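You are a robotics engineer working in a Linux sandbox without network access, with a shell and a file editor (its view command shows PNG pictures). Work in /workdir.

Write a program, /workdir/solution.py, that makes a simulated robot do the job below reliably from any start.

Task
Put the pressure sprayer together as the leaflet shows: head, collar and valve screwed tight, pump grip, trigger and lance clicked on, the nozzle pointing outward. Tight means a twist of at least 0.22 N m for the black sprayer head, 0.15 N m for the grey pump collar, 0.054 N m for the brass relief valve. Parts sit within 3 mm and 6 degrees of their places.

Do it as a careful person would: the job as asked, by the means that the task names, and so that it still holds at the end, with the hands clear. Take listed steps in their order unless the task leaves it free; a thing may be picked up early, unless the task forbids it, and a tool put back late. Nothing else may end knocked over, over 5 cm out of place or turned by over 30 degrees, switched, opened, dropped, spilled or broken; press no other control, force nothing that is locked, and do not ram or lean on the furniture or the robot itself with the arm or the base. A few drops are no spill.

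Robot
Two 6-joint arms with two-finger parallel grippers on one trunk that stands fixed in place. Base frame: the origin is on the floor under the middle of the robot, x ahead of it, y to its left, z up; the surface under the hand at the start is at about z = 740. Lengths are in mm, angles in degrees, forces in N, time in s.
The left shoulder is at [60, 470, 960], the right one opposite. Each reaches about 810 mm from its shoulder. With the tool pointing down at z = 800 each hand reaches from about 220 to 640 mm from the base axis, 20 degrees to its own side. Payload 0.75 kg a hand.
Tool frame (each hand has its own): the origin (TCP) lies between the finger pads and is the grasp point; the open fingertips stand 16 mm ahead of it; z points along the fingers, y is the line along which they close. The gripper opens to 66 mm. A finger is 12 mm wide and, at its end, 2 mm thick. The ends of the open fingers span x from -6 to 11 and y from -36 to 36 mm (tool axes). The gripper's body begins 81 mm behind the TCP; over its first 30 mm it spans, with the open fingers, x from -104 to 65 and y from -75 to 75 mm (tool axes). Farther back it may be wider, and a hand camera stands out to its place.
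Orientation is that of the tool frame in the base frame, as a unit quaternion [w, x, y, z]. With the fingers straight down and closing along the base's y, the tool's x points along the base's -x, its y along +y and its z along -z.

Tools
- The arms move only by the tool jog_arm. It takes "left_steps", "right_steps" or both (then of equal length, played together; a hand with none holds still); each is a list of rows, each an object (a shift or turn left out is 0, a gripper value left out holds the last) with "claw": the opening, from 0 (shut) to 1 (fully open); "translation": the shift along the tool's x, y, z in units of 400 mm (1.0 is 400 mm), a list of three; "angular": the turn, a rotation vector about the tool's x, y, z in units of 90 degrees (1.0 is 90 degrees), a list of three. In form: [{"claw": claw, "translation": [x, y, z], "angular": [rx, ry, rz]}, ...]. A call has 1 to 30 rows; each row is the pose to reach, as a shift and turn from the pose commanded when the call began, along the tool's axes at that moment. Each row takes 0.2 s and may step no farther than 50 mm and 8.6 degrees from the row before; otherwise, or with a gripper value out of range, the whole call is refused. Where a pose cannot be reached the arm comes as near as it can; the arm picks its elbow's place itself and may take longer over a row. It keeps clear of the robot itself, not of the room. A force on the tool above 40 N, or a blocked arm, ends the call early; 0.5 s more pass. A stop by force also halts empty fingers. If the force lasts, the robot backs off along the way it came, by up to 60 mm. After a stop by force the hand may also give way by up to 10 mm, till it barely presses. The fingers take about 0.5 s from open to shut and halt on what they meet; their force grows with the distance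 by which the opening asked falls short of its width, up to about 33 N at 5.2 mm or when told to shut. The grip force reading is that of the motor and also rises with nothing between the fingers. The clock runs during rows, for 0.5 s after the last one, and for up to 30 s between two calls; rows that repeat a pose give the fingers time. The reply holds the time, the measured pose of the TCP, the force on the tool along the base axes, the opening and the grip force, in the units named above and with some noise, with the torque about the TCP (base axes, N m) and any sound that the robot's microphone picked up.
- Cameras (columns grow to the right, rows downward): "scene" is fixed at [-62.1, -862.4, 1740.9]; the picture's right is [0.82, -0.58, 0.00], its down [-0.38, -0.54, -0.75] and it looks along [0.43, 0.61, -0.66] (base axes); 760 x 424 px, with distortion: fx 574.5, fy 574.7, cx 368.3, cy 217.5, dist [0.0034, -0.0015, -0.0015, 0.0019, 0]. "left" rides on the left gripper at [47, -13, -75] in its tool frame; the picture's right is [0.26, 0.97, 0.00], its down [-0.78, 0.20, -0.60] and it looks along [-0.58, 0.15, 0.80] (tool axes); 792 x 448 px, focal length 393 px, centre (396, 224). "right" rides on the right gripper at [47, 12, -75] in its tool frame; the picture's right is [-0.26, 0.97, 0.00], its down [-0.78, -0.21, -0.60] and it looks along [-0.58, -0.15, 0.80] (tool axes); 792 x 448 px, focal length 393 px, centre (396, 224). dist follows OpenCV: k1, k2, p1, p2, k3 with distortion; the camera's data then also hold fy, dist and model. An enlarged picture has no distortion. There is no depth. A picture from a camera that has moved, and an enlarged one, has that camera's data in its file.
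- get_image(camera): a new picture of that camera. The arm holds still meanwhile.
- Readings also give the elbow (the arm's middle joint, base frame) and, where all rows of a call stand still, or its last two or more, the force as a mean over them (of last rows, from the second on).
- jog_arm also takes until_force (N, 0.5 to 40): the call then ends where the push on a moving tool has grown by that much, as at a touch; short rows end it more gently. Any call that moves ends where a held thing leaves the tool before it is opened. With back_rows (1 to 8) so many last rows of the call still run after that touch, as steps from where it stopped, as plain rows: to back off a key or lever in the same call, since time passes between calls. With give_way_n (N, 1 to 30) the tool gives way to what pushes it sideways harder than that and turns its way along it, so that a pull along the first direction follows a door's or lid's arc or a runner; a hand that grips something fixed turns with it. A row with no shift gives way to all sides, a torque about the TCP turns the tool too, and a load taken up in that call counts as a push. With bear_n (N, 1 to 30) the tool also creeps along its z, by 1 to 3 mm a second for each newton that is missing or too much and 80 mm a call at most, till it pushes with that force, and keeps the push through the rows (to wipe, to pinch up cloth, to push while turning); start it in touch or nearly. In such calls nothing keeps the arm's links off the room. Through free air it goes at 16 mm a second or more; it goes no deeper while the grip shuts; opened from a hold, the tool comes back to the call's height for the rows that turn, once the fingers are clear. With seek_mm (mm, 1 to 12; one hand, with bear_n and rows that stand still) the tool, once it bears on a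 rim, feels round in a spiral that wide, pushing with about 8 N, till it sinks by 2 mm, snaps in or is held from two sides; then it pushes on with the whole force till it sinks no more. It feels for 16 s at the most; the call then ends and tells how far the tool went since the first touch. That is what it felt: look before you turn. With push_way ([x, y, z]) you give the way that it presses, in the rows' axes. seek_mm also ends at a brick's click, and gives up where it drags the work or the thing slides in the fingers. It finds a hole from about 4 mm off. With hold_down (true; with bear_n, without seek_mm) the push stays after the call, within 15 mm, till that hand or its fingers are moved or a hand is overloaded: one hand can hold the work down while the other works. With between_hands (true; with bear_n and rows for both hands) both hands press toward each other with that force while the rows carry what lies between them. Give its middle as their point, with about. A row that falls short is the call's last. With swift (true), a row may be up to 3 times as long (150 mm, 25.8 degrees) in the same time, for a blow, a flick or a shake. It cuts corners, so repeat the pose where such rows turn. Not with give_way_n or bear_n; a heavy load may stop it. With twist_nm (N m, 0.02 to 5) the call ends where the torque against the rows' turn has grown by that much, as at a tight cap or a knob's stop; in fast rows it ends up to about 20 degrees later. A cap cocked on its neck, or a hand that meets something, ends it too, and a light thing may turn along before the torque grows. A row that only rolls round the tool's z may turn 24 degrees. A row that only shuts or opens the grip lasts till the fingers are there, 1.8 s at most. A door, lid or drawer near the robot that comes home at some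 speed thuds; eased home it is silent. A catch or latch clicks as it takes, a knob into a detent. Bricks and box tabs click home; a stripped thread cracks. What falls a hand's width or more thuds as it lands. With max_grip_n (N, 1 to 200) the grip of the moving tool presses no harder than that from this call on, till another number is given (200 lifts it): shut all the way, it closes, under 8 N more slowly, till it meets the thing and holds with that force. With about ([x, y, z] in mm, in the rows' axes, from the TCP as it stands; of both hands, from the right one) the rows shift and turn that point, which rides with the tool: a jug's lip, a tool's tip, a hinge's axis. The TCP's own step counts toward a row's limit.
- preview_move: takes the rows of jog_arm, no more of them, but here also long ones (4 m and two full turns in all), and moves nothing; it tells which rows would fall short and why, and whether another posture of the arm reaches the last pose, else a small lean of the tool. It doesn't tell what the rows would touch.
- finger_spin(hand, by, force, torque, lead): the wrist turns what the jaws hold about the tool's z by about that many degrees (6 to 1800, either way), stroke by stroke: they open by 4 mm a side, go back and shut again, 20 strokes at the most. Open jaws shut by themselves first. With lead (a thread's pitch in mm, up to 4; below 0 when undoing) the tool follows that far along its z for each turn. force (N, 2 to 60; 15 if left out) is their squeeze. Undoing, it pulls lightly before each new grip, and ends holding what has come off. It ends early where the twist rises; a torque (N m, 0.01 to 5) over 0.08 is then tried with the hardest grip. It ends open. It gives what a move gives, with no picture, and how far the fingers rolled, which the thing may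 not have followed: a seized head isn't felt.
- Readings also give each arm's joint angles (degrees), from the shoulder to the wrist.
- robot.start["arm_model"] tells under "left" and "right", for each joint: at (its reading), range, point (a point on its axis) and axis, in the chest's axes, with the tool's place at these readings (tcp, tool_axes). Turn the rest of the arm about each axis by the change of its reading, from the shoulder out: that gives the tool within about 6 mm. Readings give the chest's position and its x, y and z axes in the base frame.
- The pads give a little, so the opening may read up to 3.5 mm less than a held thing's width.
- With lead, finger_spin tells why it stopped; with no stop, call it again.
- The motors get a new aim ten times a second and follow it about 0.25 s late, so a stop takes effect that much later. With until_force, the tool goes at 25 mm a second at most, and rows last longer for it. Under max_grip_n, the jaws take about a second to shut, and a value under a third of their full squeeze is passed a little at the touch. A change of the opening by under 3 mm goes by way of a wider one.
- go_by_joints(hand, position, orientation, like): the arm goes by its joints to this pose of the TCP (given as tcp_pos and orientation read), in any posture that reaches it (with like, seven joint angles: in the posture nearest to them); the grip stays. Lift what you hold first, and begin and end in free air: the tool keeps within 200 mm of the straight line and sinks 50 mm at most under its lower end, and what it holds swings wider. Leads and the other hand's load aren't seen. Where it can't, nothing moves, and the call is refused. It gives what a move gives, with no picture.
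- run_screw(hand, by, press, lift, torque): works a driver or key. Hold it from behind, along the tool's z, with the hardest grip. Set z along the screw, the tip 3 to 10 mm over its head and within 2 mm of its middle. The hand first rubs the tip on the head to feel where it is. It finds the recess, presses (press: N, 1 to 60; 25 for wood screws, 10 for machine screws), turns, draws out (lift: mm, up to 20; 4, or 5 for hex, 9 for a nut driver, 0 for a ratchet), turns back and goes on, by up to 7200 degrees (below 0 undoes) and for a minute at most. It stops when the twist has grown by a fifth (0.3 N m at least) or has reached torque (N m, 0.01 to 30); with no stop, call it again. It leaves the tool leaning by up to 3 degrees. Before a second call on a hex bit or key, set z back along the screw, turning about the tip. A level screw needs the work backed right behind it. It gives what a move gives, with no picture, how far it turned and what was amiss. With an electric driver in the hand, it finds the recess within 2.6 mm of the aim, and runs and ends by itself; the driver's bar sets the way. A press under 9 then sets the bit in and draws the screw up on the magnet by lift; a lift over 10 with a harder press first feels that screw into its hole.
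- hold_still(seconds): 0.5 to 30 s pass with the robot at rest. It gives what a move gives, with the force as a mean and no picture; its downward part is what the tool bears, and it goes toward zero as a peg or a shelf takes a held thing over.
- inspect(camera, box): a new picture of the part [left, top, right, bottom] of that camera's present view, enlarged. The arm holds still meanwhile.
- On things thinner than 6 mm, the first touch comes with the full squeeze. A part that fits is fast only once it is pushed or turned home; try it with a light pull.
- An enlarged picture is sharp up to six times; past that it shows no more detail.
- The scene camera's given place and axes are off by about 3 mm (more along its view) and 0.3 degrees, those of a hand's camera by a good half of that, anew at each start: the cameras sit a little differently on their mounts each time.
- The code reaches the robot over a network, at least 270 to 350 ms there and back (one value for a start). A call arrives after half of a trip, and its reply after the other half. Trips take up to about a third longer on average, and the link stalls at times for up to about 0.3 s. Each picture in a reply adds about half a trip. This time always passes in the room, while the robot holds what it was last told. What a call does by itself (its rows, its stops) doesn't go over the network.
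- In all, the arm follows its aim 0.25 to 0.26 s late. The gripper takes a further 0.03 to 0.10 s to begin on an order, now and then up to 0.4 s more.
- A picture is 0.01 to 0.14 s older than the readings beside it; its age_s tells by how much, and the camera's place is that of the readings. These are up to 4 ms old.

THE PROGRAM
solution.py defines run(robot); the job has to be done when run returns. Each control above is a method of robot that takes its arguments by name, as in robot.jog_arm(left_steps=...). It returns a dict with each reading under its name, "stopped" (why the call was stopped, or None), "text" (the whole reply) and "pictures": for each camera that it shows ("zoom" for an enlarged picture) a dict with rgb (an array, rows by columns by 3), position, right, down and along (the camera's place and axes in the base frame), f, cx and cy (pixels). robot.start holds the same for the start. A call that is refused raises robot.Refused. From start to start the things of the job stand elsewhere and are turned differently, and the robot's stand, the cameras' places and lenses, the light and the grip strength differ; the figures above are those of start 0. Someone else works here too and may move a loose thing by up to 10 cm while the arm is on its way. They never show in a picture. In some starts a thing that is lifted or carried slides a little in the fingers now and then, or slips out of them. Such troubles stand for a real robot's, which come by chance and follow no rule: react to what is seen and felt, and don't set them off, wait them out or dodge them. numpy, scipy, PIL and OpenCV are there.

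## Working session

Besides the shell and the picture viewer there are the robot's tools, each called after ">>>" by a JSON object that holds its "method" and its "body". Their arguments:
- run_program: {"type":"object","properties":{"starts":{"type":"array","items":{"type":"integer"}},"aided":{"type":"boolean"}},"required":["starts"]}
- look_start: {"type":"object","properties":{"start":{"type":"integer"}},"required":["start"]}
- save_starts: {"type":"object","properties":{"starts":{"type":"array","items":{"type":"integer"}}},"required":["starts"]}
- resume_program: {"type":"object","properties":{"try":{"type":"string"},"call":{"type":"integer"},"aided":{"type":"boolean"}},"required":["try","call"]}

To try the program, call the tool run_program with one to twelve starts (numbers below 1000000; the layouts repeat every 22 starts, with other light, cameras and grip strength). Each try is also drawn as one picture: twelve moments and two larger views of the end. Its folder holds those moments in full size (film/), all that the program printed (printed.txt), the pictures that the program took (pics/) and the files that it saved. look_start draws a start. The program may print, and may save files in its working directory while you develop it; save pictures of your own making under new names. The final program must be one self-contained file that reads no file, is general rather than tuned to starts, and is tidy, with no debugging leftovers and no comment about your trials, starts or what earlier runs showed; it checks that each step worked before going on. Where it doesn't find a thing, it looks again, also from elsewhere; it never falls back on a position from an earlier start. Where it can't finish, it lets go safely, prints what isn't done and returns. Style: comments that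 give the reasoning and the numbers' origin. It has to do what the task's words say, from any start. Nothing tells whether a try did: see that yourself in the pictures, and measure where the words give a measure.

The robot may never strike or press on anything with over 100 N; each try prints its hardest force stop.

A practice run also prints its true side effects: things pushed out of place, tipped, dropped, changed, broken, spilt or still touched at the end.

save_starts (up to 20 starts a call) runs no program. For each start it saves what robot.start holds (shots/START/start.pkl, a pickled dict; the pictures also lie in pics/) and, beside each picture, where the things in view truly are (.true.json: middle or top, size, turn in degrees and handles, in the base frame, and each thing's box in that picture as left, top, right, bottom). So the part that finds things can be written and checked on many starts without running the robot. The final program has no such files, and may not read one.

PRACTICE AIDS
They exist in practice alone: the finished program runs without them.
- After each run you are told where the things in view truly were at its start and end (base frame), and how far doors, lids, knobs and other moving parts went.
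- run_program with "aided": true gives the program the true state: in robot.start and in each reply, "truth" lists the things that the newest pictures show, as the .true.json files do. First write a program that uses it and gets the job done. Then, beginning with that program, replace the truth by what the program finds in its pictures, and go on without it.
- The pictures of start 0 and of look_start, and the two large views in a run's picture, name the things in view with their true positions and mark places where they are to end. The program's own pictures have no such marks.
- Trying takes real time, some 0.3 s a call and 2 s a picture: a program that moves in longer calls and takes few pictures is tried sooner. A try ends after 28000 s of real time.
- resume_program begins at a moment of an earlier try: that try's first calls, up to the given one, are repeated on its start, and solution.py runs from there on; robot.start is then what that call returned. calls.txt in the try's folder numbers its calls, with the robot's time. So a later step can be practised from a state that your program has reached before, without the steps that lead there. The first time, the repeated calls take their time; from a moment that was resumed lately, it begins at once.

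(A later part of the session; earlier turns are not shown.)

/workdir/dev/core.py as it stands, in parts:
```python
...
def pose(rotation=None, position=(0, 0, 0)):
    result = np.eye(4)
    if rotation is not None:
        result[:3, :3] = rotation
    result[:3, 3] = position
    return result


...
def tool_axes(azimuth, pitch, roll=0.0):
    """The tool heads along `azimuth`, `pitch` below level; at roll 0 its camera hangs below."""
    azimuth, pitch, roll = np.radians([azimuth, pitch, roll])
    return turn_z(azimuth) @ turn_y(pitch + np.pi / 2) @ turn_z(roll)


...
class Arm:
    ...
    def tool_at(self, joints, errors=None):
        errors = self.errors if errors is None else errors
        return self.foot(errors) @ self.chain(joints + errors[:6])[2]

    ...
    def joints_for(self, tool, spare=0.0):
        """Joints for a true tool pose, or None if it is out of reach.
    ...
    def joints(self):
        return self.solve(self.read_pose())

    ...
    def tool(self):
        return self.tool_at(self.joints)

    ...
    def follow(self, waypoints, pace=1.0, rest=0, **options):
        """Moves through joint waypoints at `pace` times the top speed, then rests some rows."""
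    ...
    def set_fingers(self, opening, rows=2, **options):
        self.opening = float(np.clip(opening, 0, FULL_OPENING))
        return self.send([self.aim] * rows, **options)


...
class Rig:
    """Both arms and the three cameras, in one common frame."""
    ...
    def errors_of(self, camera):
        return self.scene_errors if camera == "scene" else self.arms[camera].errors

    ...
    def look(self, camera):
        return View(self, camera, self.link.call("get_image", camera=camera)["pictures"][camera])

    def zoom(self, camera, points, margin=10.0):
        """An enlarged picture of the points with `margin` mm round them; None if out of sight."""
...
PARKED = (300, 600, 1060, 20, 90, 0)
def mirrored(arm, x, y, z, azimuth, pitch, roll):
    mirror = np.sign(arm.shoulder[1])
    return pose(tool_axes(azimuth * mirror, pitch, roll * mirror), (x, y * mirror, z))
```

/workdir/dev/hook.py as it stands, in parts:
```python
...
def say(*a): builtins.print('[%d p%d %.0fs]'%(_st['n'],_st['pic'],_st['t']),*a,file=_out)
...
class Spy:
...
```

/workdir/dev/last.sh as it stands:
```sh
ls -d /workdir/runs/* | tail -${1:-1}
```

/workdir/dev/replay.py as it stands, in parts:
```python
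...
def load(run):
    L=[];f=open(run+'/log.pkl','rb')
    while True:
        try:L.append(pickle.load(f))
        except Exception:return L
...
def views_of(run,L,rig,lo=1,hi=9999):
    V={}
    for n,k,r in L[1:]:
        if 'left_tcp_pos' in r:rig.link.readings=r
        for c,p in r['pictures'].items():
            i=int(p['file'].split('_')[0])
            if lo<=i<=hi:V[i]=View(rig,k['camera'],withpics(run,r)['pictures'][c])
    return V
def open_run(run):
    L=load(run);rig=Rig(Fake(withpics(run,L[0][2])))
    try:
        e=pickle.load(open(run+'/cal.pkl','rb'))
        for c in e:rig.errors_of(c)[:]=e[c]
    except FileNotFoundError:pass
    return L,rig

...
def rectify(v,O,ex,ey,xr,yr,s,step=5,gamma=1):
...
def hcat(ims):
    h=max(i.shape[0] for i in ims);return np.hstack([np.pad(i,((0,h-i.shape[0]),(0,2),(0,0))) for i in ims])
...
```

View /workdir/v/m.png

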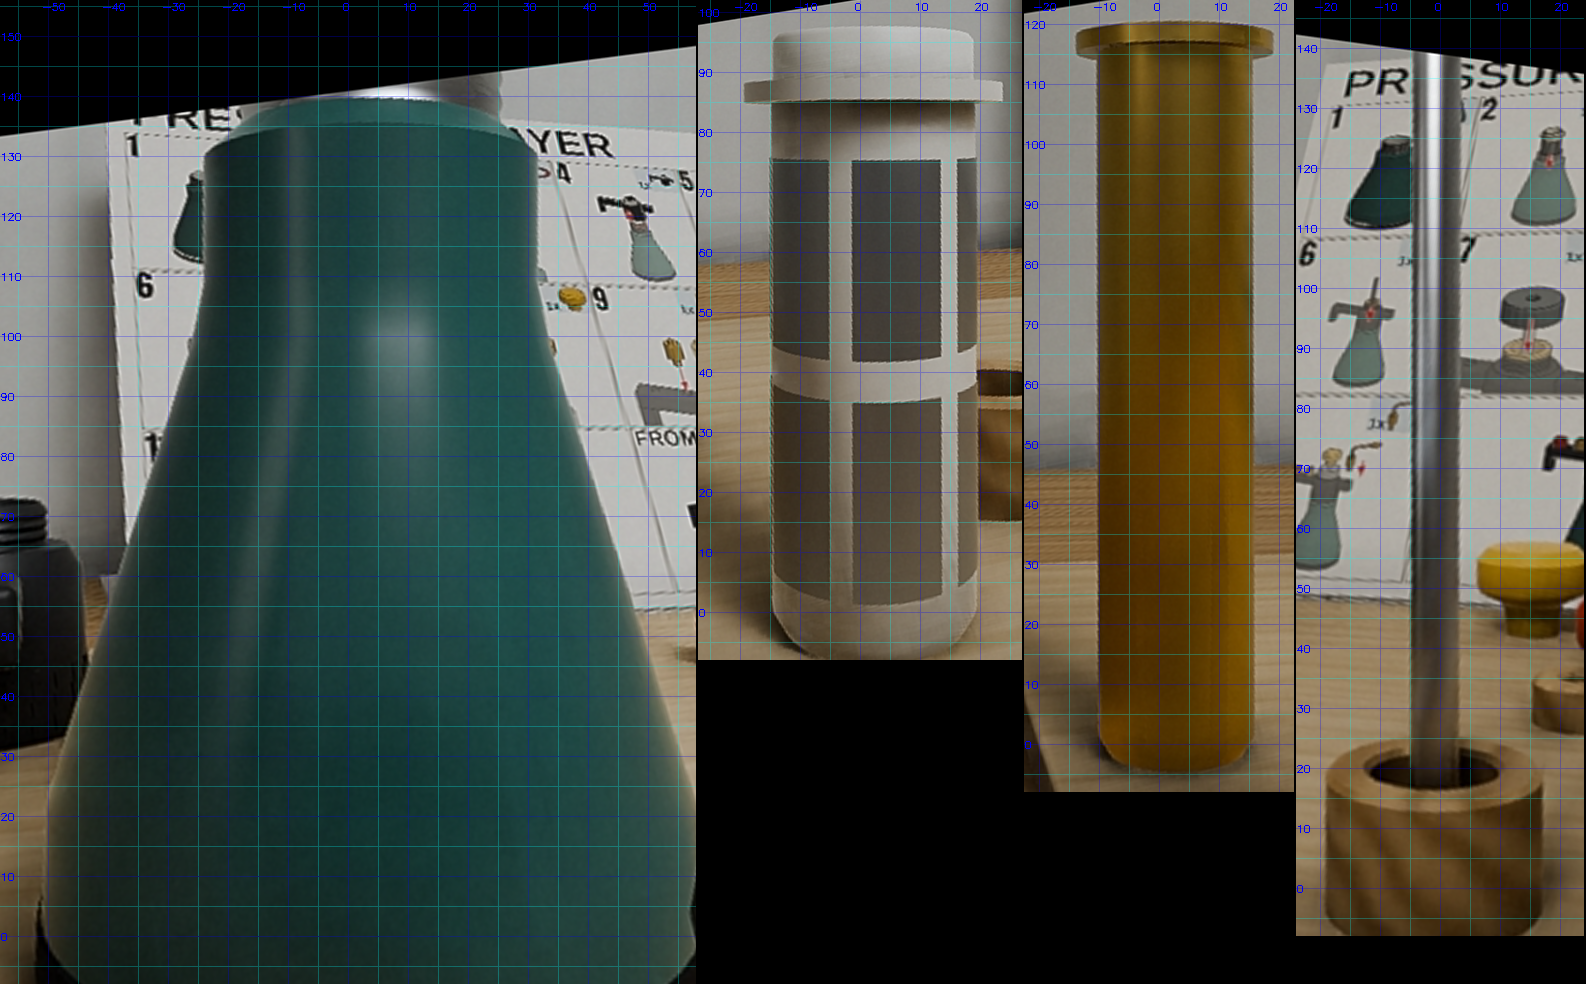

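View /workdir/v/m2.png

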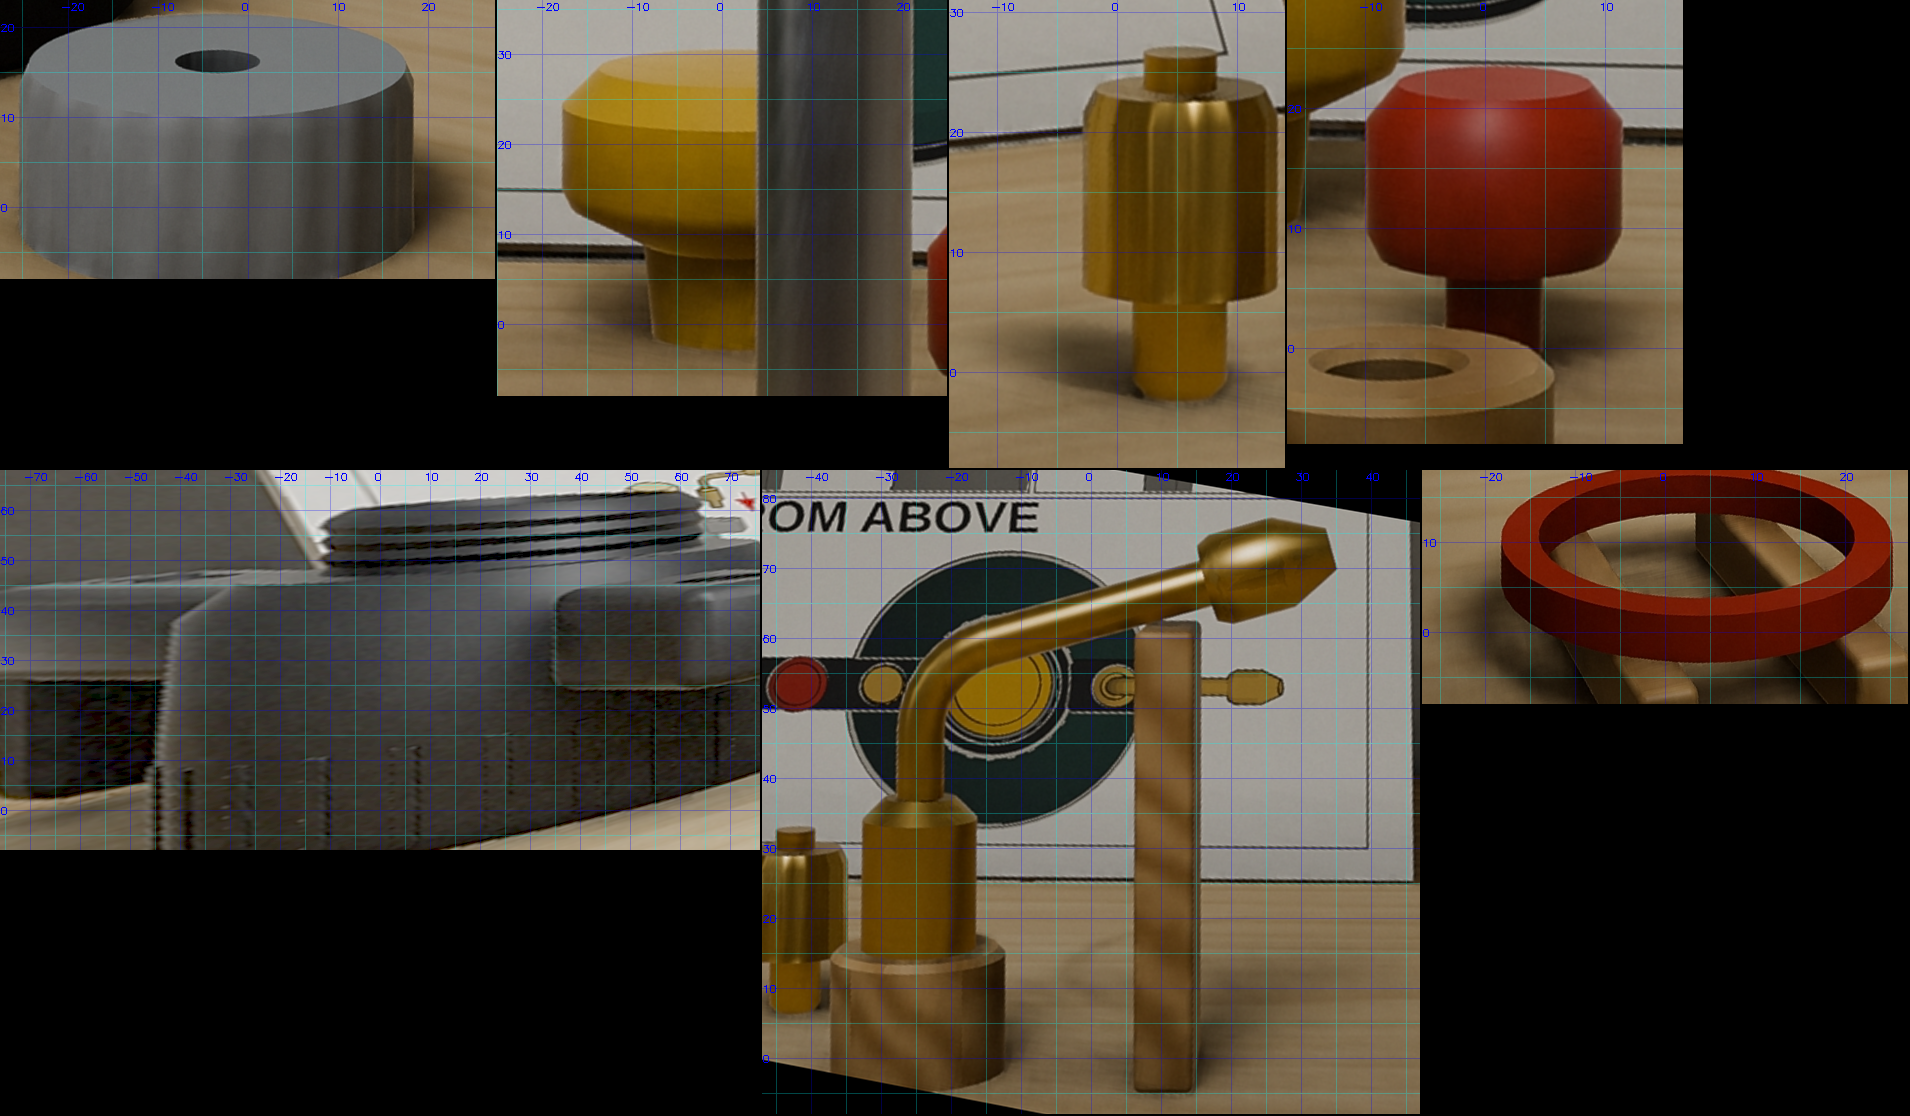

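```bash
cd /workdir; cat > dev/x2.py <<'E'
BOARD_THICKNESS=9.
def run(robot):
    rig=Rig(Spy(robot));e=pickle.load(open('/workdir/runs/011_start7/cal.pkl','rb'));pickle.dump(e,open('cal.pkl','wb'))
    for c in e:rig.errors_of(c)[:]=e[c]
    for arm in rig.arms.values(): arm.follow([arm.joints_for(mirrored(arm,*PARKED))])
    L,R=rig.arms.values()
    def go(a,T):a.follow([a.joints_for(T)],rest=2)
    for a in (L,R):
        go(a,mirrored(a,480,470,1150,0,35,0))
        for w in (66,44,22,0): a.set_fingers(w,4);rig.look(a.side);say('fingers',a.side,a.width)
        a.set_fingers(66)
    go(R,pose(tool_axes(80,30),[330,-130,1080]))
    for roll in (0,90,180,-90):
        go(L,pose(tool_axes(0,90,roll),[330,200,1000]))
        rig.zoom('right',L.tool[:3,3]+[0,0,80],130);rig.zoom('right',L.tool[:3,3]+[0,0,25],50);say('hand',roll)
    go(R,mirrored(R,*PARKED))
    H=np.array([628,132,780]);F=np.array([456,69,885])
    for P,az,p,tg,m in (([520,290,980],-60,85,H,75),([600,290,980],-80,60,H,75),([600,290,820],-80,55,H,75),([600,290,980],-80,60,F,30),([400,200,980],-60,60,F,30),([360,200,870],-55,50,F,30),([300,260,850],-50,50,F-[0,0,60],85),([300,260,1000],-50,70,F-[0,0,60],85)):
        go(L,pose(tool_axes(az,p),P));rig.zoom('left',tg,m);say(P)
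E
./build dev/x2.py
```

```text
(no output)
```

>>> {"method": "run_program", "body": {"starts": [7], "aided": true}}

```text
start 7: the program ran to its end; ended at 89 s after 53 calls; force stops 0; side effects: none; picture: runs/012_start7/film.png
truly, at the start (base frame, mm): teal sprayer flask middle [456.0, 69.0, 824.0], turned 70.0 degrees; white strainer tube middle [431.0, 409.0, 797.0], turned 111.0 degrees; red neck seal middle [452.0, 260.0, 759.0], turned -88.0 degrees; brass pump barrel middle [534.0, 430.0, 808.0], turned 94.0 degrees; piston rod middle [462.0, -100.0, 820.0], turned -88.0 degrees; black sprayer head middle [628.0, 132.0, 780.0], turned 178.0 degrees; grey pump collar middle [429.0, -40.0, 758.0], turned -92.0 degrees; yellow pump grip middle [672.0, -76.0, 764.0], turned -59.0 degrees; brass relief valve middle [609.0, -241.0, 761.0], turned 179.0 degrees; red thumb trigger middle [617.0, -110.0, 760.0], turned -43.0 degrees; brass spray lance middle [577.0, -292.0, 789.0], turned -88.0 degrees; sprayer kit board middle [548.0, 32.0, 776.0], turned -88.0 degrees
truly, at the end (base frame, mm): teal sprayer flask middle [456.0, 69.0, 824.0], turned 70.0 degrees; white strainer tube middle [431.0, 409.0, 797.0], turned 111.0 degrees; red neck seal middle [452.0, 260.0, 759.0], turned -88.0 degrees; brass pump barrel middle [534.0, 430.0, 808.0], turned 94.0 degrees; piston rod middle [462.0, -100.0, 820.0], turned -88.0 degrees; black sprayer head middle [628.0, 132.0, 780.0], turned 178.0 degrees; grey pump collar middle [429.0, -40.0, 758.0], turned -92.0 degrees; yellow pump grip middle [672.0, -76.0, 764.0], turned -59.0 degrees; brass relief valve middle [609.0, -241.0, 761.0], turned 179.0 degrees; red thumb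 trigger middle [617.0, -110.0, 760.0], turned -43.0 degrees; brass spray lance middle [577.0, -292.0, 789.0], turned -88.0 degrees; sprayer kit board middle [548.0, 32.0, 776.0], turned -88.0 degrees
```

```bash
cd /workdir; cut -c1-150 $(dev/last.sh)/out.txt | tr '\n' ';'; cat > dev/a4.py <<'E'
from replay import *
run='runs/012_start7';L,rig=open_run(run);V=views_of(run,L,rig)
a=rig.arms['left'];ims=[];im2=[]
for i in (9,11,13):
    T=a.tool_at(V[i].joints['left']);ax=0 if i in(9,13) else 1
    ims.append(rectify(V[i],T[:3,3],T[:3,ax],T[:3,2],(-125,95) if ax==0 else (-85,85),(-230,25),2.6,10,.5))
    if i<13:im2.append(rectify(V[i+1],T[:3,3]-(T[:3,1]*33 if ax==0 else 0),T[:3,ax],T[:3,2],(-45,45) if ax==0 else (-75,75),(-90,22),6.5,5,.5))
cv2.imwrite('v/m.png',hcat(ims));cv2.imwrite('v/m2.png',hcat(im2))
E
./py dev/a4.py
```

```text
[5 p1 12s] fingers left 66.0;[7 p2 14s] fingers left 44.0;[9 p3 16s] fingers left 22.0;[11 p4 18s] fingers left 0.0;[15 p5 24s] fingers right 66.0;[17 p6 27s] fingers right 44.0;[19 p7 29s] fingers right 22.0;[21 p8 31s] fingers right 0.0;[26 p10 40s] hand 0;[29 p12 44s] hand 90;[32 p14 48s] hand 180;[36 p16 58s] hand -90;[39 p17 69s] [520, 290, 980];[41 p18 72s] [600, 290, 980];[43 p19 74s] [600, 290, 820];[45 p20 76s] [600, 290, 980];[47 p21 79s] [400, 200, 980];[49 p22 82s] [360, 200, 870];[51 p23 84s] [300, 260, 850];[53 p24 88s] [300, 260, 1000];
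```

View /workdir/v/m.png

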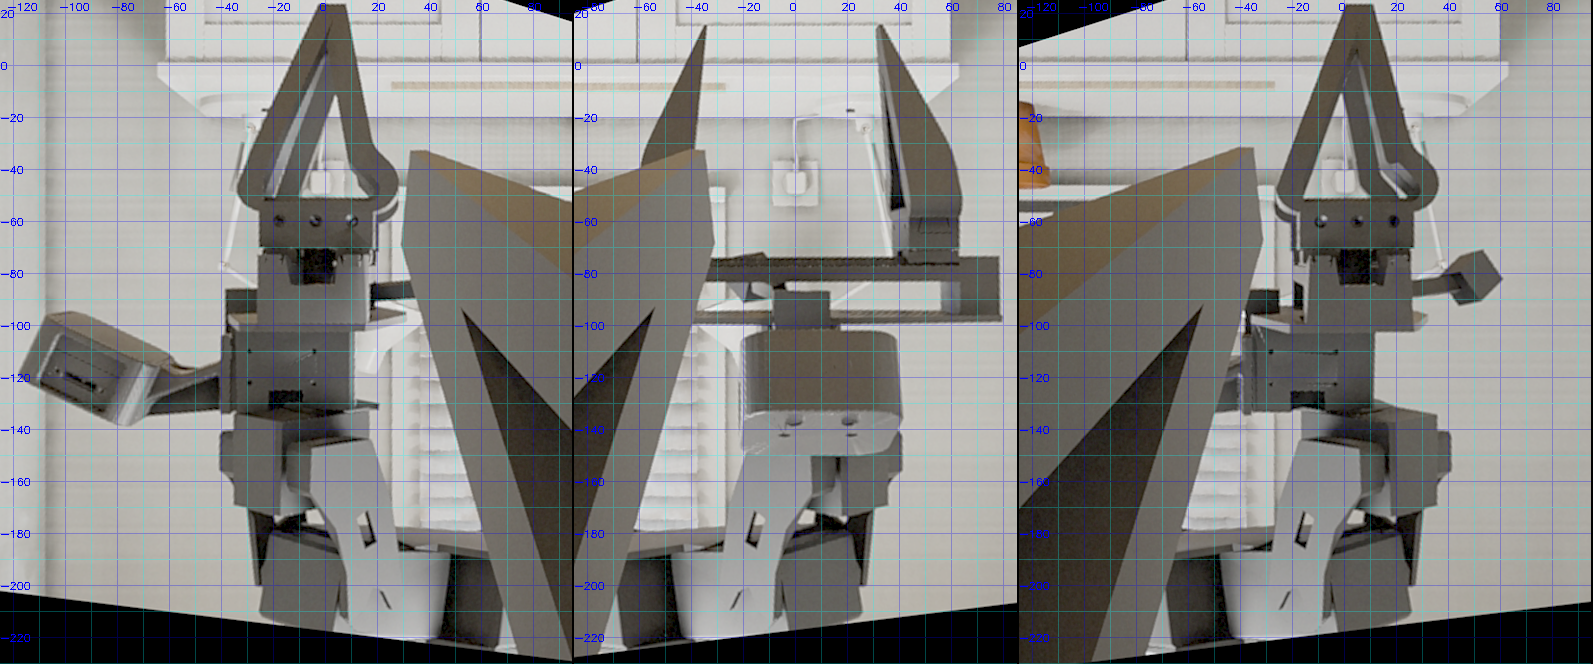

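View /workdir/v/m2.png

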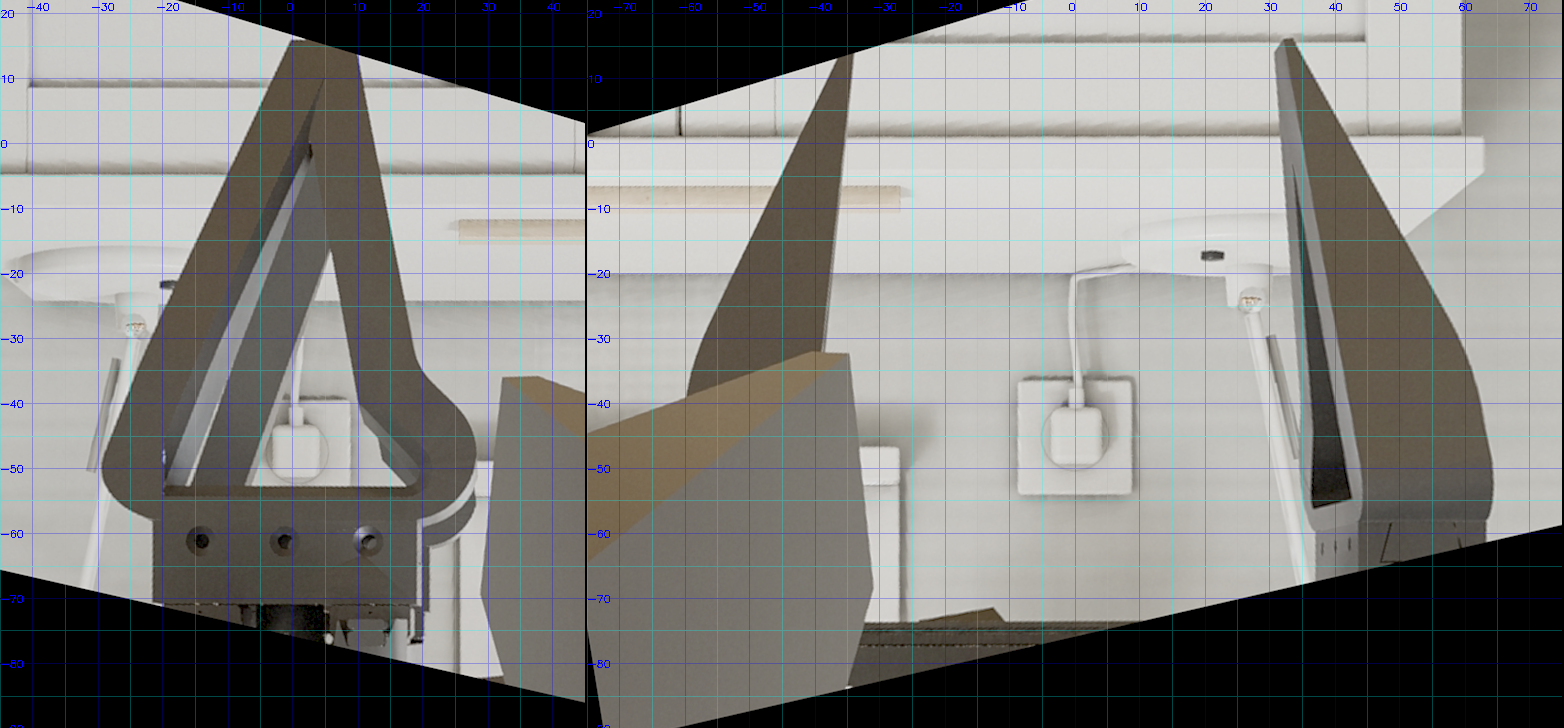

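```bash
cd /workdir && ls && wc src/* dev/* && cat src/10_geometry.py
```

```text
__pycache__
build
dev
layouts.txt
pics
py
runs
shots
solution.py
src
start0
v
    128     411    3447 src/10_geometry.py
    163     902    7854 src/30_arm.py
    239    1438   12261 src/40_camera.py
      0       0       0 dev/__pycache__
     19      54     933 dev/a1.py
     26     102    1460 dev/a2.py
      5      26     388 dev/a3.py
      8      32     520 dev/a4.py
     96     239    4840 dev/base.py
    530    2751   23562 dev/core.py
     28     130    1623 dev/hook.py
      1       6      38 dev/last.sh
     18      75    1409 dev/mont.py
     49     142    2529 dev/replay.py
     76     199    4630 dev/sfm.py
     35     113    2301 dev/x1.py
     19      41    1218 dev/x2.py
   1440    6661   69013 totalwc: dev/__pycache__: Is a directory
```

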